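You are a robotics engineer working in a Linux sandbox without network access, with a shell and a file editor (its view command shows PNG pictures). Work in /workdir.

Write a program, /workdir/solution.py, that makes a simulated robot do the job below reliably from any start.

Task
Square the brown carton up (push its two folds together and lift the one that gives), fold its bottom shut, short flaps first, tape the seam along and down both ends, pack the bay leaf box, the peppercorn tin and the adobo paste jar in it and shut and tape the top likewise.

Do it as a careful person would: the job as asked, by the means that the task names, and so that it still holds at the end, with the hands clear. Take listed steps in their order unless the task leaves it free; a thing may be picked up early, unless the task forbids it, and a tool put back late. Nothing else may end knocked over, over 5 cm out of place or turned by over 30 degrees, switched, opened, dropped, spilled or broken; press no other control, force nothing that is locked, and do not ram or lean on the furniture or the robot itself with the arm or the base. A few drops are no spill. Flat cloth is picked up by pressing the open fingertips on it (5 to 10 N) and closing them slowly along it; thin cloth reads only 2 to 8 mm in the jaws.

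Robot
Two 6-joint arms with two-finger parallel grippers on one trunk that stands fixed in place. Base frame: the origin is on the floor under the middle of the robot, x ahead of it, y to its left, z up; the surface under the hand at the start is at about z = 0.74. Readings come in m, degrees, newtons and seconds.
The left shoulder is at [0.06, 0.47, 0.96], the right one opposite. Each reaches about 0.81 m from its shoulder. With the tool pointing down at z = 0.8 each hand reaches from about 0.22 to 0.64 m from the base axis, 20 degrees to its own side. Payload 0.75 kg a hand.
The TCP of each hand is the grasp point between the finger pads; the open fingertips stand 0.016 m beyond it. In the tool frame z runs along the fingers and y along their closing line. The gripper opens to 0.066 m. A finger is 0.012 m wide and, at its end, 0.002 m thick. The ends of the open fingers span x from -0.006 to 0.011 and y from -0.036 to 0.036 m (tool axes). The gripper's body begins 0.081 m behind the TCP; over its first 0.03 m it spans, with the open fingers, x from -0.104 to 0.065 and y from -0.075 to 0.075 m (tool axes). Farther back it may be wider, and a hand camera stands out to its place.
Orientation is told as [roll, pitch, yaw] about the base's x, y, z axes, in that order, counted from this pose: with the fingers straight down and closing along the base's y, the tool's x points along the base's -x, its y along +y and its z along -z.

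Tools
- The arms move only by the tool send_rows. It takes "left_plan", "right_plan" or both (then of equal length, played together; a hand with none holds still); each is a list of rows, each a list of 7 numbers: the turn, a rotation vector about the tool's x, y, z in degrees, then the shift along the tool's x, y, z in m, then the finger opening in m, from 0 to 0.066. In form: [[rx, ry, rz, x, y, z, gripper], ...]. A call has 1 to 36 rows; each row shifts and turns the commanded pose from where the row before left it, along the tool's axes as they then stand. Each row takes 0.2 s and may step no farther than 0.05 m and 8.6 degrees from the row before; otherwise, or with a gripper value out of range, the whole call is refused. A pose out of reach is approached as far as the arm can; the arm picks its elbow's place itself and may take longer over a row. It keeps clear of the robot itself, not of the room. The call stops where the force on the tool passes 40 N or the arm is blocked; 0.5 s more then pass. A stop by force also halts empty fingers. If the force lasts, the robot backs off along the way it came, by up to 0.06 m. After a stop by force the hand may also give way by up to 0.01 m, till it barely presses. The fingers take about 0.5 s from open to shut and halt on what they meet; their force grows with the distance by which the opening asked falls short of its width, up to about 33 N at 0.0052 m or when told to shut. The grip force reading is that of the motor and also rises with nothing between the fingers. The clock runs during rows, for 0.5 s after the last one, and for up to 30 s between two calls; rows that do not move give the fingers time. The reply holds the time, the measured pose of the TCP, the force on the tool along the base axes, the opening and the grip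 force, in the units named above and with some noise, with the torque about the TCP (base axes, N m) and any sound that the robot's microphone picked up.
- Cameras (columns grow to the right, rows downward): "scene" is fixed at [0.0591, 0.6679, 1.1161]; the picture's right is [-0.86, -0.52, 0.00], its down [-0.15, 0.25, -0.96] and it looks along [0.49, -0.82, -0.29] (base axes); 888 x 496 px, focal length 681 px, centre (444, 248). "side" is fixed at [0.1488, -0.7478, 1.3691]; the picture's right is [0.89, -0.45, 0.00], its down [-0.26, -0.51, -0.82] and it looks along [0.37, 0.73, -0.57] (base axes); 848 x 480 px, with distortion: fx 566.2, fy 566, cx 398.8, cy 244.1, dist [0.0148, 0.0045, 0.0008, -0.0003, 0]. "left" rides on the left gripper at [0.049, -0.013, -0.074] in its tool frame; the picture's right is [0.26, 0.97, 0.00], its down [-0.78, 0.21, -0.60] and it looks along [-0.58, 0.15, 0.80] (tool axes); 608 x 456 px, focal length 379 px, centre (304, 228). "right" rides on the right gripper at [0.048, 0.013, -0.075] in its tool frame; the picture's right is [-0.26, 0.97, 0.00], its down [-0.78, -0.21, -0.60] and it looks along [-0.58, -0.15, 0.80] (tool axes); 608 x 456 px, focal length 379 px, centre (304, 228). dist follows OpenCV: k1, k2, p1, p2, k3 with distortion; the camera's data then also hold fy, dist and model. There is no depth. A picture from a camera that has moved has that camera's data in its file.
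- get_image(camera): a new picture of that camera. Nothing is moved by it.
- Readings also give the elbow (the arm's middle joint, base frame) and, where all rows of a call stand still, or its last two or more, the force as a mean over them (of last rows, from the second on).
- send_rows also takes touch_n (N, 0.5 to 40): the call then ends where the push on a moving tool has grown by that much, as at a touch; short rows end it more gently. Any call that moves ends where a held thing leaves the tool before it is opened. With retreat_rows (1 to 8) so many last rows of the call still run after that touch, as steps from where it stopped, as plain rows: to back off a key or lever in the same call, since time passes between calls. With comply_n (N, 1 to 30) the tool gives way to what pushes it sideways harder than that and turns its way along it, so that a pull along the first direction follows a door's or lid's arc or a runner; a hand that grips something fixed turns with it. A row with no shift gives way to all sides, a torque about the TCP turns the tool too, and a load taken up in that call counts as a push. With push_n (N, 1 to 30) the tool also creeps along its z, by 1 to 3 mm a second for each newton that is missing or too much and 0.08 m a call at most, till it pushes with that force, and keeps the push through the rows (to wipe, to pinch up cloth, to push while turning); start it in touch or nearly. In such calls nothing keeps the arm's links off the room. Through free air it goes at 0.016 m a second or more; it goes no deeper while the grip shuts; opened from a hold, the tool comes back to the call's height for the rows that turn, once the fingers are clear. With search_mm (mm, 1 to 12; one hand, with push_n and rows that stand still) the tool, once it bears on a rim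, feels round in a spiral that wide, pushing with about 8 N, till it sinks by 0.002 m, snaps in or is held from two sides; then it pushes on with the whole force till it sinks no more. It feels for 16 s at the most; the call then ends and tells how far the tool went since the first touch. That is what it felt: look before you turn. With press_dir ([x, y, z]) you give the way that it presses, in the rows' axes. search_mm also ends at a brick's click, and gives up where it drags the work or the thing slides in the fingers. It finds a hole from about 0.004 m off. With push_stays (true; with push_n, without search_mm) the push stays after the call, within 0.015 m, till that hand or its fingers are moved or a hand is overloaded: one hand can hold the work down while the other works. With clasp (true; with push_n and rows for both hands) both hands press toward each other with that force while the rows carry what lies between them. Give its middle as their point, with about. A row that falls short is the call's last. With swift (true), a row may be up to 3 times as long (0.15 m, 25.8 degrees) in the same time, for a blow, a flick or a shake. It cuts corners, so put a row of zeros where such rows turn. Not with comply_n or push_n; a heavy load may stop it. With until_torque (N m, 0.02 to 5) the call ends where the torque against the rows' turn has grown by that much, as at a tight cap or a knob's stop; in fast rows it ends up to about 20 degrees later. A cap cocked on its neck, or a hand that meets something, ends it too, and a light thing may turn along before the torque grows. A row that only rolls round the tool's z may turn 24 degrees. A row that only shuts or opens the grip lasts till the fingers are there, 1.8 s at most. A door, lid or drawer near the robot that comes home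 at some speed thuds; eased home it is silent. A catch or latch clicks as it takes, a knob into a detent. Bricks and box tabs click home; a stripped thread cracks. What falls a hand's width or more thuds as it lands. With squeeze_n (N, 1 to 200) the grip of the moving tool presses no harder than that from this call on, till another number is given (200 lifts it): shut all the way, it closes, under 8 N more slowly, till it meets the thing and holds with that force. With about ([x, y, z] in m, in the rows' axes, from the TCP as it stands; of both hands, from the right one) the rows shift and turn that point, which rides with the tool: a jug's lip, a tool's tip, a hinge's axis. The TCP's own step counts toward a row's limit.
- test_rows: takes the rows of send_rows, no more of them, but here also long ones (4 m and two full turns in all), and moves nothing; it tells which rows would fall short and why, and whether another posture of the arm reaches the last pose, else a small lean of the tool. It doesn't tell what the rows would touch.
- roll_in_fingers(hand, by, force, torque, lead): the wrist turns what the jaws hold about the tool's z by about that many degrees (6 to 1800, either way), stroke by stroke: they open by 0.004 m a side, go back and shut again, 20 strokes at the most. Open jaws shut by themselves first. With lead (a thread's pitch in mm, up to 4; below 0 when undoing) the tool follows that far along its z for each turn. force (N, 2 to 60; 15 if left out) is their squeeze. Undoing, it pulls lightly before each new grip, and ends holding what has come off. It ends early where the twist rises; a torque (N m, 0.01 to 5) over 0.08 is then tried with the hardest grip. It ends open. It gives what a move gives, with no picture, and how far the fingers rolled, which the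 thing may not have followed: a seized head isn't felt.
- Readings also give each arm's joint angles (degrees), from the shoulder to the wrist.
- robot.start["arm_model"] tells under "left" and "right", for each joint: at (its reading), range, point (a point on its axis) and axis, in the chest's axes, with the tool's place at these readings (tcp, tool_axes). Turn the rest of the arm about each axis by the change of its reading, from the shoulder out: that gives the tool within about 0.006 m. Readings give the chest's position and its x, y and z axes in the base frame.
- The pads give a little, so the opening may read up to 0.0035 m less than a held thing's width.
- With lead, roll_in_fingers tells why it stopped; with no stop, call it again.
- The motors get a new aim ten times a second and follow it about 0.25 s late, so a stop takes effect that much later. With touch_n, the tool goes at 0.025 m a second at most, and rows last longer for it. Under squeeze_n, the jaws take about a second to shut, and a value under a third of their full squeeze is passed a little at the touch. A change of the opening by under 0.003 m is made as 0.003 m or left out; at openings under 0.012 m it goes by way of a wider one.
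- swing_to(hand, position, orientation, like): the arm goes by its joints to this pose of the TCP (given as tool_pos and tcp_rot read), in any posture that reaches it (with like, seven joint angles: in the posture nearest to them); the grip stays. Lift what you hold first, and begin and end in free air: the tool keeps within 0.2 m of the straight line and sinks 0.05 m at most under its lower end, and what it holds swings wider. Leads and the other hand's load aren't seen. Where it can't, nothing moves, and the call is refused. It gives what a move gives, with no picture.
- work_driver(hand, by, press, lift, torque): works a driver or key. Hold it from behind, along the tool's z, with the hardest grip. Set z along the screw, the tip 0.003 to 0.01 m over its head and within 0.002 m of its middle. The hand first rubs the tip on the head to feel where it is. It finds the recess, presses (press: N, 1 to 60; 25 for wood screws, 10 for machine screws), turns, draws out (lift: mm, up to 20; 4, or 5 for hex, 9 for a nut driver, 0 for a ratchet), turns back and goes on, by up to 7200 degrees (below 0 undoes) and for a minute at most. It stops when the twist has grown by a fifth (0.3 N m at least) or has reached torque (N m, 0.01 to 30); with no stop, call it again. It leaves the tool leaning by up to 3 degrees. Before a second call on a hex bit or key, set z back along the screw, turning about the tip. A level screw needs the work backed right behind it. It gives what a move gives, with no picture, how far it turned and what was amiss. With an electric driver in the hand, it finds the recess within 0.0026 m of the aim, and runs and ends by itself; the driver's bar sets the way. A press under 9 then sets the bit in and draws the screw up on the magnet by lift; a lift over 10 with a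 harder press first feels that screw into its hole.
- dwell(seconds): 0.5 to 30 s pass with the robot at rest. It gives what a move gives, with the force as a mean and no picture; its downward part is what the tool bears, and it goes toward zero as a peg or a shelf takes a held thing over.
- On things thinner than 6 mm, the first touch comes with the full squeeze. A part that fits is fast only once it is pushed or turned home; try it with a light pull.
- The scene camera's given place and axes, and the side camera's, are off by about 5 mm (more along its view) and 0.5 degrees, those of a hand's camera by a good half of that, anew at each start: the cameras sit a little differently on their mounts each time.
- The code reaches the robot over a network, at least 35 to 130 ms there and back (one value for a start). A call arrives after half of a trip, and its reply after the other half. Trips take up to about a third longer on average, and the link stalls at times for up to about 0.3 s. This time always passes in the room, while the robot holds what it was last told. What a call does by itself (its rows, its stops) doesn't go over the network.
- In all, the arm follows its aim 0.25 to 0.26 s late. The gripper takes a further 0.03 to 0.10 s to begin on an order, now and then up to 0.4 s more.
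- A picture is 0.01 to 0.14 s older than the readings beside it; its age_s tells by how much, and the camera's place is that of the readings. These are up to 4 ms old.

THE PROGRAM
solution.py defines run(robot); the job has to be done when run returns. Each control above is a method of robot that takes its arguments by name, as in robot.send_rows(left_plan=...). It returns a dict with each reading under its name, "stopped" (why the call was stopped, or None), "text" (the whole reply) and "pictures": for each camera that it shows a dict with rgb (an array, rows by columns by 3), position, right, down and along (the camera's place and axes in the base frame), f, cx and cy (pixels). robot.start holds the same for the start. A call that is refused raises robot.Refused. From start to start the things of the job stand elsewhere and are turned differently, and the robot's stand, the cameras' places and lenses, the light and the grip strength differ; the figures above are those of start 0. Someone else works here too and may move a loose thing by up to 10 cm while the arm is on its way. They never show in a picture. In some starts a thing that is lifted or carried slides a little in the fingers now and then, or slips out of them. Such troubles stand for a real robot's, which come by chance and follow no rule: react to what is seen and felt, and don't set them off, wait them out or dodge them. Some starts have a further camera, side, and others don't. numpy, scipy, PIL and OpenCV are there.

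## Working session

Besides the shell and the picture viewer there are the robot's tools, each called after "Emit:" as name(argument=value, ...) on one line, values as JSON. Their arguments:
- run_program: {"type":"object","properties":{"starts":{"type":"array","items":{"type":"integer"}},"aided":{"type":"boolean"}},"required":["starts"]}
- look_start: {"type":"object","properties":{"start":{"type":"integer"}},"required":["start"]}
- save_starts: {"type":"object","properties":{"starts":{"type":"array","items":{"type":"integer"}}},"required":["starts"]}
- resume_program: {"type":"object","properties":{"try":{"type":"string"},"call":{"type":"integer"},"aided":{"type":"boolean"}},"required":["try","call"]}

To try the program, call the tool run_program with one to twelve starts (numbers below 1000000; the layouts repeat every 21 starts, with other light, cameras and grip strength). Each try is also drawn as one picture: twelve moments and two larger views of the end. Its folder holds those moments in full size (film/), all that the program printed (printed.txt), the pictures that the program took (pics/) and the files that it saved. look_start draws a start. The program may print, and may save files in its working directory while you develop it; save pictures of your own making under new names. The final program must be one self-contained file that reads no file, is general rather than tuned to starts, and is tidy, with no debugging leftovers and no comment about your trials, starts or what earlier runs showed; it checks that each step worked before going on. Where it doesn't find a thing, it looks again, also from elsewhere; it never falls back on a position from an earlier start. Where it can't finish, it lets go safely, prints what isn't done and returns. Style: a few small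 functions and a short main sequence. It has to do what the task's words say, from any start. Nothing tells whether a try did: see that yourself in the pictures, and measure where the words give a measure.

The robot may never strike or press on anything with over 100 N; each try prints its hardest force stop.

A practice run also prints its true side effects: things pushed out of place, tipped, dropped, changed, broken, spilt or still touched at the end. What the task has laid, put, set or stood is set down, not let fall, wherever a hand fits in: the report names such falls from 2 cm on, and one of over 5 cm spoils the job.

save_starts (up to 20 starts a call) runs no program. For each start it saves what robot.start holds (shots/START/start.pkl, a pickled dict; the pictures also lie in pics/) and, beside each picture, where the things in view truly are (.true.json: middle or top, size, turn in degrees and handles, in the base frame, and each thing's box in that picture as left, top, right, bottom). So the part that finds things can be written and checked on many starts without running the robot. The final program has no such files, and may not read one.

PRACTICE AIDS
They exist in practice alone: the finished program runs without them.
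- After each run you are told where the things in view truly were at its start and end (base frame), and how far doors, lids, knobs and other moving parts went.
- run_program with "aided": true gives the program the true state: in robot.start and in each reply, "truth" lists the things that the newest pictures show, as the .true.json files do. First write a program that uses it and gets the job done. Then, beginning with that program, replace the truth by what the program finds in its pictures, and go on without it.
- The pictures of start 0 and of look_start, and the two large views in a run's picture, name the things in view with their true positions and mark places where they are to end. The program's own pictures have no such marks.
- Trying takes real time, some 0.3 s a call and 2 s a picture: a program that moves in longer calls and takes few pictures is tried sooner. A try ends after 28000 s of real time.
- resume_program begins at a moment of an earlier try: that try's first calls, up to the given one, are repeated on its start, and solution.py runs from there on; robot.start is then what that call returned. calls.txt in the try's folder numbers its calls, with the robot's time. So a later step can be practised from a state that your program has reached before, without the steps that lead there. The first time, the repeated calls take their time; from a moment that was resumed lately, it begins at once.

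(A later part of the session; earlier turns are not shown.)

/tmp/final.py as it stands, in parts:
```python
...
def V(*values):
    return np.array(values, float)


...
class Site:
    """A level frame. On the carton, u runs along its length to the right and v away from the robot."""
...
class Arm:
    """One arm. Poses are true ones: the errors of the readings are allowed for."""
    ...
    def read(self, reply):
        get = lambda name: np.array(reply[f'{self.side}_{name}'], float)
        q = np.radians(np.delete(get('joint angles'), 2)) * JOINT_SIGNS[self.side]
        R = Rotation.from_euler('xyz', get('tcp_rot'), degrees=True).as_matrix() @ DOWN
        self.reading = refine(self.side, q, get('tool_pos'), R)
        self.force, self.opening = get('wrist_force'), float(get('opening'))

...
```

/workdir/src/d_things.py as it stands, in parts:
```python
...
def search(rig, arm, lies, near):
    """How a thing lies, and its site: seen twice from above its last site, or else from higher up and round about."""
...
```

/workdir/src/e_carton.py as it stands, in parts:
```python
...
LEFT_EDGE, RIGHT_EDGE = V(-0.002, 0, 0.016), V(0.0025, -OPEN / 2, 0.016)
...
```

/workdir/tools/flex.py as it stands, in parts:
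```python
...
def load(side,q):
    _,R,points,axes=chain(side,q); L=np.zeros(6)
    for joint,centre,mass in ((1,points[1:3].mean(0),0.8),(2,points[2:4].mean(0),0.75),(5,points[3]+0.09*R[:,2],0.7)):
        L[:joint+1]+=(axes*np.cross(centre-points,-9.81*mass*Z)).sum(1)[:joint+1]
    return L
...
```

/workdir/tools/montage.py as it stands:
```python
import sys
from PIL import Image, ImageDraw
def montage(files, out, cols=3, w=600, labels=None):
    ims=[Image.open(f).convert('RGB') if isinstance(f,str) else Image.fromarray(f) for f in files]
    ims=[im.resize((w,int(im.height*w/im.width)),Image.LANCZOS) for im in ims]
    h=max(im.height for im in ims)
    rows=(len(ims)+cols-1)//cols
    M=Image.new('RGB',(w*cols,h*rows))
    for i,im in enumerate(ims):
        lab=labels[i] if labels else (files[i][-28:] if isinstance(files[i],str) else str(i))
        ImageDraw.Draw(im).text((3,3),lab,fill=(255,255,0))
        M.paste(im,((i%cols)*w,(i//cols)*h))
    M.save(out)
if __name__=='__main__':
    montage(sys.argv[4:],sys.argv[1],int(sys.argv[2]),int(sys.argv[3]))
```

```bash
cd /workdir; sed -n 1,200p runs/082_start460/log.txt | cut -c1-220 | awk 'NR>=30 && NR<=110'; cat tools/trace.py | head -40
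```

```text
[79] over t=168 l:e2/4/-0 F5/-4/-2 o0 r:e11/-4/13 F-5/-9/20 o66 w 135.0 b 0/-0/0/0 t 2/-0/0/-0 411/-145/742 -83/0
[81] free t=174 l:e1/4/0 F5/-3/-3 o0 r:e0/-1/-1 F1/1/-6 o66 w 102.8 b 0/-0/0/0 t 1/-0/0/-0 422/-276/793 -80/28
      saw carton [ 0.501 -0.375] -88.6 err [ 53 -62] -81.3   w 75.7 | lyi/-82/-14.9/0/0/-24/0 0.10 64.1k | lyi/-82/28.0/-0/24/-14/22 0.19 59.9k | lyi/-82/26.6/-0/22/-14/22 0.19 60.0k
    MOVED brown carton [0.519, -0.308, 0.942] [0.618, -0.52, 0.941] -8.0 -11.0 79 calls 84 85
      saw carton [ 0.587 -0.5  ] -82.9 err [39 25] -72.1   w 76.0 | lyi/-82/-15.4/-19/0/15/0 0.21 53.1k | lyi/-82/3.8/4/13/5/1 0.24 52.0k | lyi/-82/3.9/4/14/4/1 0.25 52.1k
    MOVED brown carton [0.557, -0.455, 0.969] [0.669, -0.491, 1.026] -169.0 179.0 98 calls 88 89
      saw carton [ 0.664 -0.46 ] -106.4 err [ 23 103] 76.2   w 79.6 | lyi/-82/-15.8/-1/7/-21/8 0.24 39.7k | lyi/-82/-15.4/-2/7/-19/8 0.21 39.7k | lyi/-82/35.9/-0/-14/-2/0 0.11 34.4k
TROUBLE the carton is not seen as it should be @ ['square_up', 'see']
      saw carton [ 0.7   -0.493] -76.6 err [ 1 44] -54.0   w 82.5 | lyi/-82/-18.4/16/-3/-3/4 0.17 48.1k | lyi/-82/2.9/-0/1/-2/0 0.08 44.8k | lyi/-82/36.3/-0/0/-29/29 0.18 43.7k
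    MOVED brown carton [0.734, -0.47, 1.009] [0.754, -0.498, 1.021] 158.0 156.0 91 calls 94 95
      saw carton [ 0.738 -0.476] -36.8 err [22 88] -12.5   w 83.2 | lyi/-82/-14.1/-1/-8/-1/-21 0.19 46.8k | lyi/-82/7.5/0/-5/-10/0 0.12 47.5k | lyi/-82/35.5/-24/0/-12/26 0.22 45.0k
    MOVED brown carton [0.795, -0.681, 1.004] [0.787, -0.665, 0.853] -134.0 -173.0 96 calls 98 99
    MOVED red tape gun [0.502, -0.632, 0.769] [0.514, -0.659, 0.769] 7.0 -26.0 0 calls 46 99
    call 99 heard: thud
      saw carton [ 0.754 -0.592] -84.5 err [43 82] 87.7   w 84.1 | lyi/-82/58.6/-20/0/-1/-29 0.32 33.0k | lyi/-82/23.0/17/-0/25/0 0.17 33.0k | lyi/-82/61.6/-21/-0/0/-30 0.32 32.9k
TROUBLE the carton is not seen as it should be @ ['see']
      saw carton [ 0.753 -0.597] -84.3 err [42 77] 87.9   w 84.1 | lyi/-82/3.9/3/2/4/-0 0.09 43.7k | lyi/-82/58.0/-2/0/14/0 0.34 48.1k | lyi/-82/58.2/-20/0/14/-0 0.35 48.2k
      saw carton [ 0.753 -0.594] -84.3 err [42 80] 87.9   w 84.1 | lyi/-82/0.7/-1/-2/6/0 0.07 44.7k | lyi/-82/58.1/-8/-0/13/-1 0.35 48.6k | lyi/-82/59.4/-3/-0/10/-1 0.36 48.5k
      saw carton [ 0.753 -0.596] -84.1 err [42 79] 88.1   w 84.1 | lyi/-82/3.5/34/-2/5/1 0.11 46.8k | lyi/-82/56.9/-17/-0/13/-1 0.34 49.6k | lyi/-82/56.8/-0/0/13/0 0.34 49.4k
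TROUBLE the carton is not seen as it should be @ ['see']
      saw carton [ 0.753 -0.597] -84.2 err [42 78] 88.0   w 84.1 | lyi/-82/3.8/-0/-0/7/1 0.09 45.7k | lyi/-82/54.4/-2/0/17/0 0.34 49.3k | lyi/-82/56.4/-16/0/14/0 0.34 49.7k
      saw carton [ 0.753 -0.597] -84.3 err [42 77] 88.0   w 84.1 | lyi/-82/5.2/1/1/-9/0 0.10 44.5k | lyi/-82/55.6/-2/0/16/0 0.34 49.4k | lyi/-82/55.8/-2/0/15/0 0.34 49.4k
      saw carton [ 0.753 -0.597] -84.3 err [42 78] 88.0   w 84.1 | lyi/-82/-9.5/2/-1/-4/0 0.18 47.0k | lyi/-82/55.7/-2/0/15/0 0.35 49.4k | lyi/-82/55.9/-21/0/15/0 0.35 49.7k
TROUBLE the carton is not seen as it should be @ ['see']
      saw carton [ 0.753 -0.597] -84.2 err [42 78] 88.0   w 84.1 | lyi/-82/2.6/0/-11/-12/1 0.09 44.0k | lyi/-82/55.6/-2/0/16/0 0.35 49.3k | lyi/-82/55.9/-22/-0/15/0 0.36 49.6k
      saw carton [ 0.718 -0.684] -106.6 err [ 7 -9] 65.7   w 84.1 | lyi/-82/-16.4/1/-27/9/-0 0.15 49.9k | lyi/-82/55.7/-2/0/16/0 0.34 49.2k | lyi/-82/56.2/-2/-1/15/0 0.34 49.2k
      saw carton [ 0.716 -0.678] -83.5 err [ 5 -4] 88.8   w 84.1 | lyi/-82/7.8/39/-2/3/-0 0.40 49.2k | lyi/-82/45.3/-0/-0/-3/0 0.37 48.6k | lyi/-82/44.7/-23/2/1/0 0.34 48.7k
TROUBLE the carton is not seen as it should be @ ['see']
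      saw carton [ 0.74  -0.712] -89.6 err [ 29 -37] 82.7   w 84.1 | lyi/-82/-25.0/0/5/6/-0 0.28 50.5k | lyi/-82/44.4/-15/0/-2/0 0.36 48.9k | lyi/-82/45.6/-0/-1/-3/0 0.36 48.8k
      saw carton [ 0.717 -0.674] -84.5 err [6 1] 87.8   w 84.1 | lyi/-82/7.5/41/1/7/12 0.43 43.9k | lyi/-82/7.9/-5/1/7/-1 0.41 43.0k | lyi/-82/109.4/-20/2/2/42 0.34 34.2k
TROUBLE the left hand cannot reach [ 0.704 -0.544  0.847] @ ['square_up', 'square', 'travel', 'swing', 'solve']
      saw carton [ 0.753 -0.6  ] -85.2 err [42 74] 87.0   w 84.1 | lyi/-84/9.1/38/1/0/-5 0.39 50.8k | lyi/-84/42.7/1/1/2/4 0.35 50.9k | lyi/-84/42.4/1/0/3/0 0.34 50.9k
      saw carton [ 0.753 -0.592] -84.3 err [42 82] 87.9   w 84.1 | lyi/-84/-0.7/0/0/-3/0 0.12 45.4k | lyi/-84/57.6/-2/-0/14/-0 0.37 48.0k | lyi/-84/58.6/-6/0/12/-0 0.37 48.2k
      saw carton [ 0.76  -0.748] -84.0 err [ 49 -74] 88.2   w 84.1 | lyi/-84/-56.8/3/-4/3/0 0.28 50.8k | lyi/-84/57.3/-1/0/14/-1 0.32 48.3k | lyi/-84/59.1/-1/0/10/0 0.36 48.3k
TROUBLE the carton is not seen as it should be @ ['see']
      saw carton [ 0.764 -0.694] -82.7 err [ 53 -20] 89.5   w 84.1 | lyi/-84/-30.1/15/-1/-22/-0 0.27 48.5k | lyi/-84/3.2/-3/-0/-13/23 0.16 46.4k | lyi/-84/3.2/-4/0/-13/23 0.17 46.4k
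      saw carton [ 0.751 -0.573] -85.6 err [ 40 102] 86.6   w 84.1 | lyi/-84/-10.3/0/-5/15/-1 0.24 45.5k | lyi/-84/7.8/-3/-1/11/-0 0.40 44.7k | lyi/-84/53.2/-0/-1/-4/-0 0.41 47.1k
      saw carton [ 0.754 -0.602] -83.9 err [43 73] 88.4   w 84.1 | lyi/-84/3.8/0/0/-0/0 0.24 48.1k | lyi/-84/57.5/-12/0/12/0 0.30 47.9k | lyi/-84/57.3/-16/0/14/0 0.28 48.3k
TROUBLE the carton is not seen as it should be @ ['see']
      saw tape gun [ 0.507 -0.666] -26.8 err [-7 -7] -0.8  share 0.75 views 2 h 0.06 px 20548
      found tape gun 0.40
      saw tape gun [ 0.562 -0.706] 136.7 err [ 48 -47] -17.3  share 0.36 views 2 h 0.06 px 5462
      found tape gun 0.36
      saw tape gun [ 0.542 -0.68 ] -19.6 err [ 28 -21] 6.4  share 0.26 views 2 h 0.1 px 12081
      found tape gun 0.40
      saw tape gun [ 0.538 -0.676] -9.4 err [ 24 -17] 16.6  share 0.16 views 2 h 0.1 px 5608
      found tape gun 0.40
      saw tape gun [ 0.539 -0.683] 160.4 err [ 25 -24] 6.4  share 0.21 views 2 h 0.1 px 11909
      saw tape gun [ 0.506 -0.666] -26.5 err [-8 -7] -0.5  share 0.68 views 2 h 0.06 px 20322
      found tape gun 0.40
      saw tape gun [ 0.508 -0.662] -2.9 err [-6 -3] 23.1  share 0.36 views 2 h 0.06 px 7817
      found tape gun 0.34
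      saw tape gun [ 0.543 -0.673] -12.6 err [ 29 -14] 13.4  share 0.25 views 2 h 0.1 px 14094
      found tape gun 0.35
      saw tape gun [ 0.561 -0.686] -30.6 err [ 47 -27] -4.6  share 0.09 views 2 h 0.1 px 5671
      found tape gun 0.33
      saw tape gun [ 0.541 -0.68 ] 164.2 err [ 27 -21] 10.2  share 0.24 views 2 h 0.1 px 13919
      saw tape gun [ 0.508 -0.666] -26.8 err [-6 -7] -0.8  share 0.72 views 1 h 0.06 px 27010
      miss [ 1.  1. -1.]
[178] shut t=355 l:e6/1/-2 F-2/2/-0 o66 r:e-1/2/-2 F-6/2/4 o22 w 84.1 b 1/0/0/0 t 1/0/0/-0 787/-665/853 -173/96 | 514/-658/769 -27/0 in hand -51/26/-2 
    MOVED brown carton [0.787, -0.665, 0.853] [0.8, -0.666, 0.853] -173.0 -175.0 96 calls 178 179
[179] pivoted t=358 l:e6/0/-2 F-2/1/0 o66 r:e-1/2/-2 F-13/5/-4 o22 w 84.1 b 1/0/0/0 t 1/0/0/-0 800/-666/853 -175/96 | 559/-679/864 -26/40 in hand -48/27/35 
[182] lifted t=361 l:e6/0/-2 F-2/1/1 o66 r:e1/1/-1 F3/-1/-10 o22 w 84.9 b 1/0/0/0 t 1/0/0/-0 807/-665/853 -175/95 | 560/-680/925 -26/40 in hand -47/27/36 
    MOVED brown carton [0.807, -0.665, 0.853] [0.85, -0.65, 0.853] -175.0 -166.0 95 calls 182 183
[190] laid t=372 l:e7/0/-2 F-0/1/-1 o66 r:e0/2/-1 F1/0/8 o22 w 85.0 b 1/0/0/0 t 1/0/0/-0 851/-650/853 -166/95 | 503/-629/769 6/0 in hand -56/24/-1 
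      saw tape gun [ 0.497 -0.636] 5.1 err [-6 -7] -0.9  share 0.76 views 2 h 0.06 px 23233
      found tape gun 0.40
      saw tape gun [ 0.495 -0.629] 25.1 err [-8  0] 19.1  share 0.32 views 2 h 0.06 px 7541
      found tape gun 0.39
      saw tape gun [ 0.534 -0.631] 11.8 err [31 -2] 5.8  share 0.22 views 2 h 0.1 px 11259
      found tape gun 0.38
      saw tape gun [ 0.523 -0.622] 24.9 err [20  7] 18.9  share 0.10 views 2 h 0.1 px 5912
      found tape gun 0.42
      saw tape gun [ 0.531 -0.63 ] -165.2 err [28 -1] 8.8  share 0.21 views 2 h 0.1 px 13137
# trace.py RUNDIR first last thing : per call, the hand's and the thing's state
exec(open('/workdir/tools/lib.py').read())
d, a, b, name = sys.argv[1], int(sys.argv[2]), int(sys.argv[3]), sys.argv[4]; side = sys.argv[5] if len(sys.argv) > 5 else 'right'
f = lambda v: '/'.join('%.0f' % x for x in v); last = None
for e in pickle.load(open(glob.glob(f'/workdir/runs/{d}')[0] + '/log.pkl', 'rb')):
    if a <= e['call'] <= b and side + '_tool_pos' in e['rep']:
        A = Arm.__new__(Arm); A.__dict__.update(e['arms'][side]); A.read(e['rep']); p, R = A.at; t = [t for t in e['rep'].get('truth', []) if name in t['name']]
        s = (f(p * 1000), 'o%.0f g%.0f' % (A.opening * 1000, e['rep'][side + '_gripper_force']), *([f(V(*t[0]['centre']) * 1000), f([t[0]['yaw'], t[0]['tilt']]), 'ih', f(R.T @ (V(*t[0]['centre']) - p) * 1000)] if t else []), e['rep'].get('heard', ''), (e['rep']['stopped'] or '')[11:40])
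        if s != last: print(e['call'], e['name'][:4], *s)
        last = s
```

```bash
cd /workdir; sed -n 14,32p runs/082_start460/log.txt | cut -c1-200; echo; grep -h -E '^\[[0-9]+\] (press|over|free) ' runs/082_start*/log.txt | awk '$2=="over"{print; getline; print}' | cut -c1-150; ls runs/082_start460/pics | head -60 | tr '\n' ' '; ls runs/082_start460/film; sed -n 74,86p runs/082_start460/calls.txt | cut -c1-160
```

```text
    site [ 0.406 -0.185] -98 cost 0.0 {} 
    site [ 0.399 -0.181] -96 cost 0.1 {} 
    site [ 0.425 -0.191] -98 cost 0.2 {} 
    site [ 0.49 -0.65] 6 cost 0.0 {} 
    site [ 0.496 -0.646] 6 cost 0.0 {} 
CHECKPOINT plan 46 t=105
      saw flat carton [ 0.449 -0.315] -81.6 err [-3 -9] -0.6  share 0.83 views 2 h 0.013 px 134715
    site [ 0.4   -0.158] -82 cost 1.4 {} present 70.0
[57] slid t=124 l:e-1/1/1 F4/-1/2 o66 r:e6/-8/0 F-0/-8/18 o66 w 2.0 b 0/-0/0/0 t 0/-0/0/0 404/-150/742 -81/0
      saw flat carton [ 0.413 -0.233] -81.7 err [-3 -9] -0.7  share 0.78 views 2 h 0.013 px 137172
    site [ 0.4   -0.158] -82 cost 1.3 {} present 1.4
    meet 0.2
[73] probe table -0.6 span 370.2 shrink 3.6 t=147 l:e0/-3/4 F-6/19/10 o0 r:e-4/1/-3 F3/-13/-5 o66 w 16.8 b 0/-0/0/0 t 0/-0/0/0 403/-148/742 -82/0
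[74] arc t=149 l:e0/-3/4 F-0/8/6 o0 r:e-0/-1/-0 F1/-8/-5 o66 w 30.7 b 0/-0/0/0 t 0/-0/0/0 404/-148/743 -81/0
[75] arc t=154 l:e-0/-2/5 F8/-9/-6 o0 r:e2/0/5 F-8/-6/9 o66 w 86.2 b 0/-0/0/0 t 0/-0/0/0 404/-147/745 -81/2
[76] press t=155 l:e-0/-2/5 F7/-7/-5 o0 r:e2/0/6 F-8/-6/24 o65 w 86.1 b 0/-0/0/0 t 0/-0/0/0 404/-147/744 -81/1
[79] over t=168 l:e2/4/-0 F5/-4/-2 o0 r:e11/-4/13 F-5/-9/20 o66 w 135.0 b 0/-0/0/0 t 2/-0/0/-0 411/-145/742 -83/0
[81] free t=174 l:e1/4/0 F5/-3/-3 o0 r:e0/-1/-1 F1/1/-6 o66 w 102.8 b 0/-0/0/0 t 1/-0/0/-0 422/-276/793 -80/28
      saw carton [ 0.501 -0.375] -88.6 err [ 53 -62] -81.3   w 75.7 | lyi/-82/-14.9/0/0/-24/0 0.10 64.1k | lyi/-82/28.0/-0/24/-14/22 0.19 59.9k | lyi/-82/26.6/-0/22/-14/22 0.19 60.0k

[124] over t=227 l:e-2/3/0 F4/-4/-3 o0 r:e10/-4/14 F-7/-10/20 o66 w 135.0 b 0/-0/0/0 t 0/-0/0/0 408/-150/742 -75/0
[126] free t=233 l:e-2/3/1 F3/-4/-4 o0 r:e-0/-2/-1 F1/1/-6 o66 w 89.0 b 0/-0/0/0 t 0/-0/0/0 399/-151/742 -74/0
[118] over t=210 l:e-2/1/-1 F3/-2/-2 o0 r:e9/-2/17 F-9/-12/24 o66 w 135.0 b 0/-0/0/0 t 1/-0/0/0 392/-129/742 -99/0
[120] free t=216 l:e-2/1/0 F4/-2/-3 o0 r:e-0/-1/-1 F1/0/-6 o66 w 90.9 b 0/-0/0/0 t 1/-0/0/0 381/-136/742 -98/0
[114] over t=213 l:e-4/1/2 F4/-3/-3 o0 r:e9/-1/14 F-7/-9/23 o66 w 135.0 b 0/-0/0/0 t 0/-0/0/0 407/-196/742 -87/0
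[116] free t=219 l:e-4/1/3 F3/-3/-3 o0 r:e-1/0/1 F0/2/-6 o66 w 89.6 b 0/-0/0/0 t 0/-0/0/0 401/-198/742 -87/0
[92] over t=177 l:e-1/-1/2 F5/-4/-3 o0 r:e9/-4/13 F-7/-10/19 o66 w 135.0 b 0/-0/0/0 t 0/-0/0/0 396/-160/742 -95/0
[94] free t=183 l:e-1/-1/3 F4/-3/-1 o0 r:e0/-3/2 F2/1/-5 o66 w 90.7 b 0/-0/0/0 t 0/-0/0/0 390/-159/742 -94/0
[82] over t=157 l:e-2/2/-1 F6/-6/-4 o0 r:e8/-0/14 F-8/-12/23 o66 w 135.0 b 0/-0/0/0 t 0/-0/0/0 353/-151/742 -99/0
[84] free t=163 l:e-2/2/-0 F6/-3/-3 o0 r:e1/0/-0 F1/1/-6 o66 w 90.1 b 0/-0/0/0 t 0/-0/0/0 346/-156/742 -98/0
[127] over t=224 l:e-1/2/1 F6/-4/-3 o0 r:e8/-2/14 F-8/-10/23 o66 w 135.0 b 0/-0/0/0 t 0/-0/0/0 422/-170/742 -89/0
[129] free t=230 l:e-1/2/1 F4/-4/-2 o0 r:e-3/1/-2 F1/0/-6 o66 w 90.8 b 0/-0/0/0 t 0/-0/0/0 413/-173/742 -89/0
[103] over t=192 l:e2/2/-0 F4/-4/-3 o0 r:e10/-2/13 F-6/-8/21 o66 w 135.0 b 0/-0/0/0 t 0/-0/0/0 405/-128/742 -81/0
[105] free t=197 l:e1/3/0 F2/-3/-3 o0 r:e1/-2/0 F-1/1/-5 o66 w 89.4 b 0/-0/0/0 t 0/-0/0/0 397/-131/742 -80/0
[79] over t=168 l:e2/4/-0 F5/-4/-2 o0 r:e11/-4/13 F-5/-9/20 o66 w 135.0 b 0/-0/0/0 t 2/-0/0/-0 411/-145/742 -83/0
[81] free t=174 l:e1/4/0 F5/-3/-3 o0 r:e0/-1/-1 F1/1/-6 o66 w 102.8 b 0/-0/0/0 t 1/-0/0/-0 422/-276/793 -80/28
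[80] over t=168 l:e-0/1/3 F4/-4/-3 o0 r:e14/-4/15 F-6/-10/22 o66 w 135.0 b 0/-0/0/0 t 0/-0/0/0 392/-109/742 -78/0
[82] free t=173 l:e-0/2/3 F4/-1/-3 o0 r:e1/-0/-1 F1/1/-4 o66 w 90.9 b 0/-0/0/0 t 0/-0/0/0 387/-111/742 -78/0
[115] over t=210 l:e1/2/-2 F6/-4/-3 o0 r:e11/0/15 F-8/-10/20 o66 w 135.0 b 0/-0/0/0 t 0/-0/0/0 421/-105/742 -99/0
[117] free t=216 l:e0/2/-1 F5/-3/-2 o0 r:e2/1/1 F-0/-0/-5 o66 w 90.8 b 0/-0/0/0 t 0/-0/0/0 416/-111/742 -99/0
[108] over t=210 l:e0/-0/0 F6/-4/-2 o0 r:e9/-6/14 F-9/-10/22 o66 w 135.0 b 0/-0/0/0 t 0/-0/0/0 420/-144/742 -96/0
[110] free t=216 l:e-0/0/1 F5/-3/-2 o0 r:e-1/-3/-2 F2/1/-5 o66 w 90.8 b 0/-0/0/0 t 0/-0/0/0 411/-148/742 -96/0
[104] over t=189 l:e-0/2/0 F6/-3/-2 o0 r:e9/-3/16 F-9/-11/22 o66 w 135.0 b 0/-0/0/0 t 0/-0/0/0 418/-103/742 -94/0
[106] free t=195 l:e-0/2/1 F5/-2/-2 o0 r:e-1/-3/-1 F-0/1/-6 o66 w 91.0 b 0/-0/0/0 t 0/-0/0/0 408/-111/742 -94/0
000_left.json 000_left.png 000_right.json 000_right.png 000_scene.json 000_scene.png 000_side.json 000_side.png 004_right.json 004_right.png 006_right.json 006_right.png 009_right.json 009_right.png 011_right.json 011_right.png 014_right.json 014_right.png 016_right.json 016_right.png 020_left.json 020_left.png 023_left.json 023_left.png 025_left.json 025_left.png 028_left.json 028_left.png 030_left.json 030_left.png 035_right.json 035_right.png 037_right.json 037_right.png 040_left.json 040_left.png 042_left.json 042_left.png 044_left.json 044_left.png 047_left.json 047_left.png 050_left.json 050_left.png 053_left.json 053_left.png 056_left.json 056_left.png 059_left.json 059_left.png 063_right.json 063_right.png 065_right.json 065_right.png 077_right.json 077_right.png 079_right.json 079_right.png 105_left.json 105_left.png 00_0s.png
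01_24s.png
02_48s.png
03_77s.png
04_95s.png
05_117s.png
06_142s.png
07_178s.png
08_215s.png
09_274s.png
10_329s.png
11_381s.png
74 149.4 s send_rows
75 153.6 s send_rows
76 154.7 s send_rows
77 157.1 s send_rows
78 161.2 s send_rows
79 167.8 s dwell
80 171.6 s send_rows
81 173.5 s send_rows
82 177.7 s send_rows
83 177.8 s get_image
84 177.8 s get_image
85 184.4 s send_rows
86 184.4 s get_image
```

```bash
cd /workdir; python3 tools/trace.py 082_start460 74 84 'brown carton'; echo; python3 tools/trace.py 082_start459 99 106 'brown carton'; python3 tools/montage.py /tmp/m.png 2 640 runs/082_start460/film/07_178s.png runs/082_start460/pics/105_left.png runs/082_start460/pics/106_right.png 2>&1 | tail -1; ls runs/082_start460/pics | sed -n 60,70p | tr '\n' ' '
```

```text
74 send 435/-367/847 o66 g0 404/-148/743 -81/0 ih -4/158/187  
75 send 419/-248/917 o66 g0 404/-147/745 -81/2 ih 2/52/193  
76 send 420/-249/917 o65 g0 404/-147/744 -81/1 ih 2/53/194  
77 send 420/-249/917 o65 g0 405/-147/742 -81/0 ih 2/52/196  
78 send 410/-127/875 o66 g0 411/-145/742 -83/0 ih 4/-54/123  
79 dwel 410/-127/875 o66 g0 411/-145/742 -83/0 ih 4/-55/123  
80 send 416/-233/918 o66 g0 413/-220/752 -80/5 ih 1/-33/163  
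81 send 418/-254/985 o66 g0 422/-276/793 -80/28 ih 0/-73/179  
82 send 365/-328/1129 o66 g0 519/-308/942 -8/80 ih -5/-151/190  

99 send 417/-227/917 o66 g0 399/-131/745 -81/2 ih 5/47/193  
100 send 417/-226/917 o66 g0 399/-131/745 -81/2 ih 5/46/192  
101 send 417/-226/917 o65 g0 399/-131/742 -81/0 ih 5/45/195  
102 send 404/-105/875 o66 g0 404/-129/742 -81/0 ih 7/-60/121  
103 dwel 404/-104/875 o66 g0 405/-128/742 -81/0 ih 7/-60/121  
104 send 413/-213/919 o66 g0 397/-131/742 -80/0 ih 4/31/193  
105 send 417/-234/986 o66 g0 397/-131/742 -80/0 ih 4/34/263  
106 send 362/-307/1127 o66 g0 397/-131/742 -80/0 ih -155/-33/394  
105_left.png 106_right.json 106_right.png 108_left.json 108_left.png 109_right.json 109_right.png 113_left.json 113_left.png 114_right.json 114_right.png 
```

```bash
cd /workdir; python3 tools/montage.py /tmp/m.png 2 640 runs/082_start460/film/07_178s.png runs/082_start460/pics/105_left.png runs/082_start460/pics/106_right.png runs/082_start460/pics/109_right.png 2>&1 | tail -1; cat src/a_geo.py | sed -n 1,200p
```

```text
import itertools
import math
from collections import namedtuple

import cv2
import numpy as np
from scipy.ndimage import map_coordinates
from scipy.optimize import least_squares
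from scipy.spatial.transform import Rotation

X, Y, Z = np.eye(3)
NONE = np.zeros(3)
TABLE = 0.74
OPEN = 0.066


class Trouble(Exception):
    """A step cannot be finished."""


# ---------------------------------------------------------------- geometry

def V(*values):
    return np.array(values, float)


def unit(v):
    return np.asarray(v, float) / np.linalg.norm(v)


def spin(vector):
    """Rotation matrix of a rotation vector in radians."""
    return Rotation.from_rotvec(vector).as_matrix()


def turn(axis, degrees):
    return spin(unit(axis) * math.radians(degrees))


def rotvec(R):
    return Rotation.from_matrix(R).as_rotvec()


def angle_between(A, B):
    return math.degrees(math.acos(min(1, max(-1, (np.sum(A * B) - 1) / 2))))


def frame(z, x):
    """Axes whose z is given and whose x is as near to the given one as can be."""
    z = unit(z)
    x = unit(x - z * (x @ z))
    return np.column_stack([x, np.cross(z, x), z])


def rx(a):
    c, s = math.cos(a), math.sin(a)
    return np.array([[1, 0, 0], [0, c, -s], [0, s, c]])


def ry(a):
    c, s = math.cos(a), math.sin(a)
    return np.array([[c, 0, s], [0, 1, 0], [-s, 0, c]])


def rz(a):
    c, s = math.cos(a), math.sin(a)
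    return np.array([[c, -s, 0], [s, c, 0], [0, 0, 1]])


def sind(degrees):
    return math.sin(math.radians(degrees))


def cosd(degrees):
    return math.cos(math.radians(degrees))


def heading(azimuth):
    return V(cosd(azimuth), sind(azimuth), 0)


def bearing(vector):
    return math.degrees(math.atan2(vector[1], vector[0]))


def block(x, y, z):
    return np.array(list(itertools.product(x, y, z)))


def drum(x, y, radius, z):
    return np.array([V(x, y, height) + radius * heading(azimuth) for azimuth in range(0, 360, 15) for height in z])


class Site:
    """A level frame. On the carton, u runs along its length to the right and v away from the robot."""

    def __init__(self, place, yaw):
        self.place, self.yaw, self.axes = np.array(place, float), float(yaw), rz(math.radians(yaw))
        self.u, self.v = self.axes.T[:2]

    def at(self, u, v, z=0):
        return self.place + self.axes @ V(u, v, z)

    def moved(self, u=0, v=0, z=0, yaw=0):
        return Site(self.at(u, v, z), self.yaw + yaw)

    def points(self, local):
        return self.place + local @ self.axes.T

    def near(self, other, distance, degrees):
        return np.linalg.norm(self.place - other.place) < distance and abs(self.yaw - other.yaw) < degrees

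    def facing(self, yaw):
        """This site, or else the same turned end for end, whichever is nearer to a yaw."""
        return Site(self.place, yaw + (self.yaw - yaw + 90) % 180 - 90)

    def toward(self, other, share):
        return Site(self.place + (other.place - self.place) * share, self.yaw + (other.yaw - self.yaw) * share)


# ---------------------------------------------------------------- kinematics

DOWN = np.diag([-1.0, 1.0, -1.0])
SHOULDER = {'left': V(0.06, 0.47, 0.96), 'right': V(0.06, -0.47, 0.96)}
JOINT_SIGNS = {'left': V(-1, 1, 1, -1, 1, -1), 'right': V(1, 1, 1, 1, 1, 1)}
JOINT_MIN = np.radians([-172, -102, 4, -170, -102, -170])
JOINT_MAX = np.radians([172, 68, 175, 170, 123, 170])
STIFFNESS = V(80, 160, 280, 85, 250, 13)
UPPER_ARM, FOREARM, HAND = V(0.06, 0, 0.3), 0.3, 0.1997
FLANGE = np.array([[0, 0, 1.0], [0, 1, 0], [-1, 0, 0]])


def chain(side, q):
    """The tool's place and axes, and a point on each joint's axis with its direction."""
    R1 = rz(q[0])
    R3 = R1 @ ry(q[1] + q[2] - math.pi / 2)
    R4 = R3 @ rx(q[3])
    R6 = R4 @ ry(q[4]) @ rx(q[5])
    shoulder = SHOULDER[side]
    elbow = shoulder + R1 @ ry(q[1]) @ UPPER_ARM
    wrist = elbow + R3[:, 0] * FOREARM
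    points = np.array([shoulder, shoulder, elbow, wrist, wrist, wrist])
    axes = np.array([Z, R1[:, 1], R1[:, 1], R3[:, 0], R4[:, 1], R6[:, 0]])
    return wrist + R6[:, 0] * HAND, R6 @ FLANGE, points, axes


def pointing(azimuth, tilt):
    """Tool axes: tilted from straight down toward an azimuth."""
    return rz(math.radians(azimuth)) @ ry(math.radians(-tilt)) @ DOWN


def forward(side, q):
    return chain(side, q)[:2]


def jacobian(side, q):
    p, _, points, axes = chain(side, q)
    return np.vstack([np.cross(axes, p - points).T, axes.T])


def posture(side, p, R, near=None):
    """Joint angles for a pose, with the wrist bent the way nearest to near; None out of reach."""
    d = p - R[:, 2] * HAND - SHOULDER[side]
    span, upper = np.linalg.norm(d), np.linalg.norm(UPPER_ARM)
    if not 0.1 < span < upper + FOREARM - 0.004:
        return None
    crank = math.atan2(UPPER_ARM[0], UPPER_ARM[2])
    rise = math.acos((upper ** 2 + span ** 2 - FOREARM ** 2) / (2 * upper * span))
    bend = math.acos((span ** 2 - upper ** 2 - FOREARM ** 2) / (2 * upper * FOREARM))
    arm = [math.atan2(d[1], d[0]), math.atan2(math.hypot(d[0], d[1]), d[2]) - rise - crank, bend + crank]
    M = (rz(arm[0]) @ ry(arm[1] + arm[2] - math.pi / 2)).T @ R @ FLANGE.T
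    ways = [V(*arm, math.atan2(s * M[1, 0], -s * M[2, 0]), s * math.acos(min(1, max(-1, M[0, 0]))),
              math.atan2(s * M[0, 1], s * M[0, 2])) for s in (1, -1)]
    return ways[0] if near is None else min(ways, key=lambda way: np.abs(way - near).sum())


def inverse(side, p, R, near=None):
    """Likewise, but None also beyond the joints' limits."""
    q = posture(side, p, R, near)
    return q if q is not None and np.all(q > JOINT_MIN) and np.all(q < JOINT_MAX) else None


def refine(side, q, p, R):
    """Joint angles close to q that agree with a finely measured pose."""
    p0, R0 = forward(side, q)
    J = jacobian(side, q) * V(1, 1, 1, 0.1, 0.1, 0.1)[:, None]
    return q + np.linalg.solve(J.T @ J + 1e-4 * np.eye(6), J.T @ np.r_[p - p0, 0.1 * rotvec(R @ R0.T)])


def lag(side, q, way):
    """How far the soft joints stay behind their aim: sag under the links' weight, and friction."""
    _, R, points, axes = chain(side, q)
    load = np.zeros(6)
    for joint, centre, mass in ((1, points[1:3].mean(0), 0.8), (2, points[2:4].mean(0), 0.75),
                                (5, points[3] + 0.09 * R[:, 2], 0.7)):
        load[:joint + 1] += (axes * np.cross(centre - points, -9.81 * mass * Z)).sum(1)[:joint + 1]
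    friction = V(0.1, 0.25 + 0.085 * abs(load[1]), 0.45, 0.33, 0.3, 0.25)
    return np.radians(V(0, 0.13, 0.1, 0.4, 0.35, 0) * load - way * friction)
```

View /tmp/m.png

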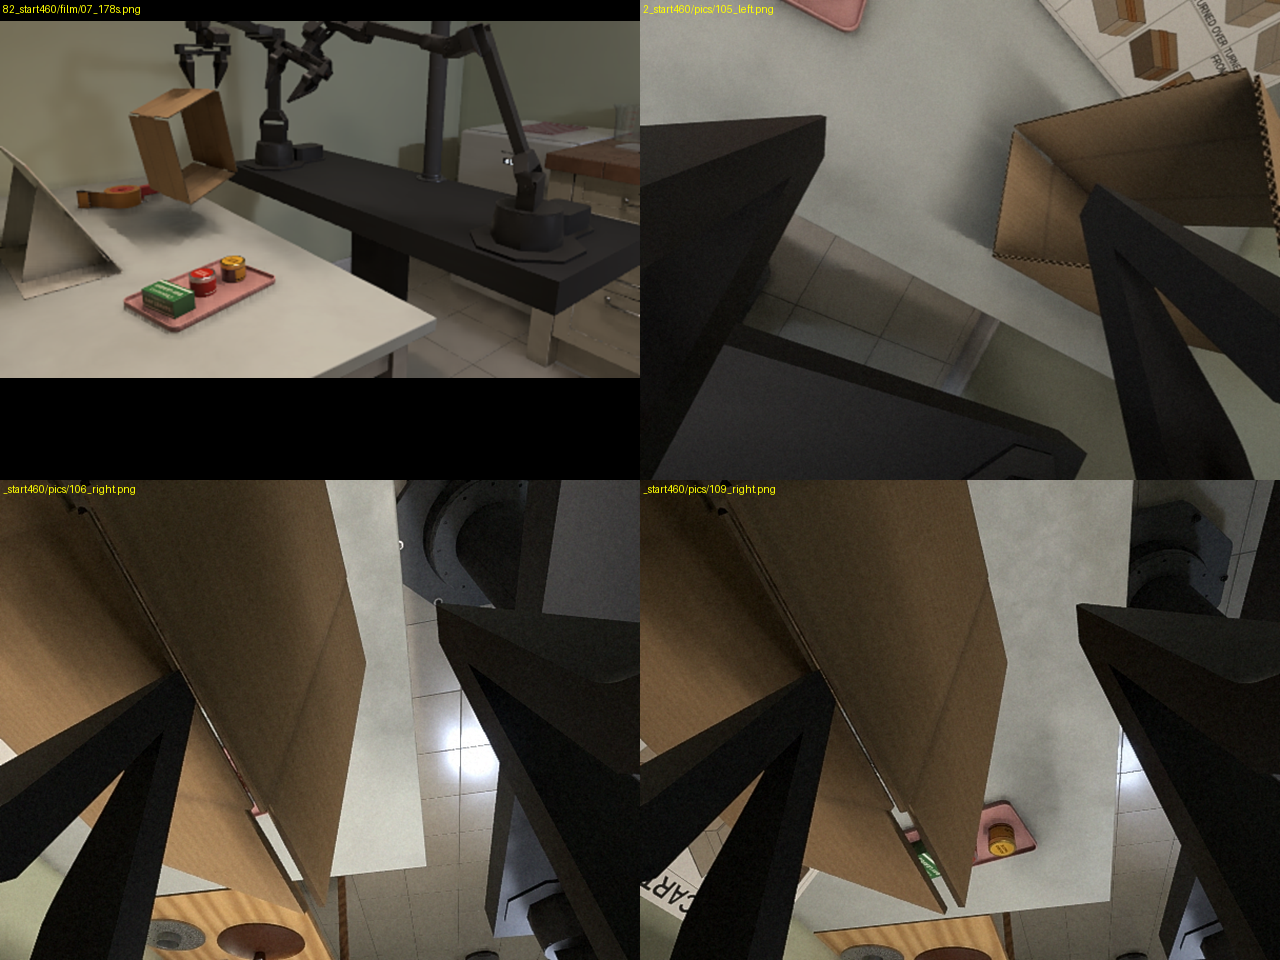

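```bash
cd /workdir; cat tools/lib.py | head -30; cat > /tmp/fold.py <<'EOF'
exec(open('/workdir/tools/lib.py').read())
import re
rows = []
for d in sorted(glob.glob('/workdir/runs/0[6-8]*')):
    try: txt = open(d + '/log.txt').read()
    except: continue
    m = re.search(r'^\[(\d+)\] press .*\n\[(\d+)\] over .*\n\[(\d+)\] free (.*)', txt, re.M)
    if not m: continue
    tilt = m.group(4).split()[-1]
    try: log = pickle.load(open(d + '/log.pkl', 'rb'))
    except: continue
    out = []
    for e in log:
        if e['call'] in (int(m.group(1)), int(m.group(2)), int(m.group(2)) + 1) and 'right_tool_pos' in e['rep']:
            A = Arm.__new__(Arm); A.__dict__.update(e['arms']['right']); A.read(e['rep']); p, R = A.at
            t = {t['name']: t for t in e['rep'].get('truth', [])}
            if 'brown carton' not in t: continue
            c = t['brown carton']; s = Site(V(*c['centre']), c['yaw'])
            tip = s.axes.T @ (p + R @ RIGHT_EDGE - s.place)
            out.append('%6.1f %6.1f' % (tip[0] * 1000, tip[2] * 1000))
    print(d[14:], ' | '.join(out), tilt)
EOF
python3 /tmp/fold.py > /tmp/fold.txt; wc -l /tmp/fold.txt; tail -60 /tmp/fold.txt
```

```text
import sys, pickle, json, glob, time
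sys.path.insert(0,'/workdir/tools')
for _f in sorted(glob.glob('/workdir/src/[a-x]_*.py')): exec(compile(open(_f).read(),_f,'exec'))
np.set_printoptions(precision=4, suppress=True, linewidth=170)
from montage import montage
def layout(s):
    T={}
    for f in glob.glob(f'/workdir/shots/{s}/pics/*.true.json'):
        for t in json.load(open(f))['things']: T[t['name'].replace('brown carton ','')]=t
    i=T['inside']; B=turn(Z,i['yaw']); c=V(*i['top'][:2],TABLE)+B@V(0,0.0447,0)
    return T,c,i['yaw']
def rectify(view,o,ea,eb,ra,rb,res,grid=0.01,gamma=0.7):
    a=np.arange(ra[0],ra[1],res); b=np.arange(rb[1],rb[0],-res); A,B=np.meshgrid(a,b)
    u=view.pixels(o+A[...,None]*ea+B[...,None]*eb).astype(np.float32)
    im=cv2.remap(view.rgb,u[...,0],u[...,1],cv2.INTER_CUBIC); im=(255*(np.clip(im,0,255)/255.)**gamma).astype(np.uint8)
    if grid:
        ov=im.copy()
        for k in range(int(np.ceil(ra[0]/grid)),int(ra[1]/grid)+1):
            x=int(round((k*grid-ra[0])/res)); cv2.line(ov,(x,0),(x,len(b)),(0,255,255) if k%5==0 else (0,90,255),1)
        for k in range(int(np.ceil(rb[0]/grid)),int(rb[1]/grid)+1):
            y=int(round((rb[1]-k*grid)/res)); cv2.line(ov,(0,y),(len(a),y),(0,255,255) if k%5==0 else (0,90,255),1)
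        im=cv2.addWeighted(im,0.7,ov,0.3,0)
        for k in range(int(np.ceil(ra[0]/grid/5)),int(ra[1]/grid/5)+1): cv2.putText(im,str(int(round(k*5000*grid))),(int((k*5*grid-ra[0])/res),12),0,0.45,(255,255,0))
        for k in range(int(np.ceil(rb[0]/grid/5)),int(rb[1]/grid/5)+1): cv2.putText(im,str(int(round(k*5000*grid))),(0,int((rb[1]-k*5*grid)/res)),0,0.45,(255,255,0))
    return im
def loadpic(f):
    p=json.load(open(f.replace('.png','.json'))); p={k:np.array(v) if isinstance(v,list) else v for k,v in p.items()}; p['rgb']=cv2.imread(f)[...,::-1].copy(); return p
class FakeArm:
    def __init__(s,side,pic,errors,opening=OPEN,near=None):
        s.side=side; s.errors=errors; s.opening=opening; place,axes=mount(side)
80 /tmp/fold.txt
072_start383  124.0  148.0 |    1.1  109.7 |  104.3  152.1 -86/0
072_start385  125.1  148.2 |    3.1  108.8 |  108.5  152.0 -83/0
072_start386  124.8  148.2 |    1.9  109.5 |  110.8  152.6 -77/0
072_start387  128.8  148.1 |    4.2  108.6 |  113.2  152.4 -87/0
072_start390  127.3  147.7 |    2.7  109.2 |  109.0  152.2 -78/0
072_start392  129.6  147.7 |    7.6  108.4 |  113.1  152.6 -89/0
072_start393  125.7  147.5 |    4.5  109.3 |  109.7  152.0 -94/0
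072_start394  119.8  148.0 |    1.4  109.0 |  110.4  153.3 -98/0
072_start395  126.3  148.1 |    6.3  109.2 |  113.0  152.6 -98/0
072_start397  130.6  147.8 |    8.0  108.0 |  115.1  151.2 -80/0
074_start411  127.3  147.7 |    2.3  109.2 |  108.9  152.4 -74/0
074_start413  132.9  148.0 |    7.0  109.2 |  114.2  153.4 -89/0
074_start414  -87/0
074_start415  120.3  148.3 |   -1.1  109.6 |  102.2  152.2 -99/0
074_start416  126.2  147.2 |    4.7  108.7 |  109.5  152.1 -86/0
074_start417  126.0  150.0 |    1.4  110.6 |  104.2  153.5 -82/0
074_start418  131.1  147.0 |    8.0  108.3 |  115.6  151.4 -81/0
074_start419  131.1  149.7 |    7.0  110.0 |  113.6  152.7 -76/0
074_start420  122.0  147.8 |    2.3  109.1 |  102.8  152.0 -99/0
074_start422  125.3  149.1 |    4.5  110.5 |  108.4  153.4 -90/0
077_start423  125.0  149.6 |    5.6  109.6 |  105.7  152.4 -88/0
077_start424  127.0  149.3 |    5.4  110.5 |  109.4  154.0 -100/0
077_start425  121.8  148.4 |    1.1  109.6 |  103.8  152.3 -94/0
077_start426  126.0  147.6 |    3.2  109.3 |  109.7  152.4 -80/0
077_start427  123.8  148.5 |    3.4  108.8 |  106.5  151.9 -75/0
077_start428  126.8  147.1 |    2.5  108.0 |  111.3  151.5 -75/0
077_start429  127.4  147.9 |    5.1  109.2 |  113.7  152.1 -87/0
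077_start430  123.6  147.5 |    1.4  108.7 |  105.7  151.6 -88/0
077_start431  126.8  147.4 |    2.6  108.3 |  107.8  151.7 -78/0
077_start432  127.2  149.0 |    3.0  109.3 |  107.6  152.3 -76/0
078_start433  130.3  148.3 |    8.1  111.0 |  112.4  152.9 -97/0
078_start434  132.8  148.3 |    6.1  109.3 |  112.7  152.8 -91/0
078_start436  121.6  147.9 |    0.6  109.3 |  110.6  154.5 -99/0
078_start437  124.6  147.6 |    4.9  108.6 |  113.8  153.3 -97/0
078_start438  124.7  149.2 |    2.5  108.9 |  109.4  152.1 -81/0
078_start439  130.4  148.1 |    8.1  108.3 |  114.6  151.9 -83/0
078_start440  125.7  148.9 |    6.6  108.8 |  112.1  151.5 -78/0
079_start441  122.9  148.1 |    1.1  109.8 |  105.6  152.3 -97/0
079_start442  117.4  148.5 |   -2.6  109.7 |  101.1  152.4 -99/0
079_start443  125.0  149.6 |    3.2  110.8 |  103.1  153.8 -92/0
079_start444  126.3  149.3 |    4.6  109.4 |  108.3  152.5 -88/0
079_start446  121.7  147.9 |    1.5  109.4 |  104.1  152.1 -96/0
079_start447  125.1  148.1 |    4.6  109.7 |  107.4  152.6 -79/0
079_start448  -119/0
079_start449  124.0  147.7 |    1.7  107.9 |  111.6  151.2 -79/0
079_start450  128.8  147.9 |    2.7  110.1 |  110.0  152.9 -88/0
079_start451  122.4  147.8 |    1.2  109.1 |  106.7  151.9 -89/0
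079_start452  123.9  147.3 |    0.6  107.6 |  105.2  151.2 -79/0
082_start453  132.0  147.1 |    2.3  109.1 |  110.6  152.1 -74/0
082_start454  126.8  149.1 |    4.1  111.2 |  106.8  153.9 -98/0
082_start455  128.0  148.1 |    6.3  109.4 |  113.7  153.3 -87/0
082_start456  126.3  146.7 |    6.1  108.3 |  116.3  152.8 -94/0
082_start457  120.5  147.7 |    0.8  108.6 |  106.3  151.8 -98/0
082_start458  125.7  147.2 |    6.2  108.6 |  110.3  151.7 -89/0
082_start459  124.4  147.9 |    3.4  108.7 |  110.6  152.1 -80/0
082_start460  130.3  148.6 |    9.3  108.5 |   40.5  141.7 -80/28
082_start461  128.3  149.9 |    6.8  110.3 |  110.4  152.8 -78/0
082_start462  122.8  148.1 |    2.3  109.8 |  106.5  152.3 -99/0
082_start463  126.3  147.5 |   -3.3  109.3 |   99.1  152.6 -96/0
082_start464  124.4  149.9 |    3.8  111.2 |  104.1  154.1 -94/0
```

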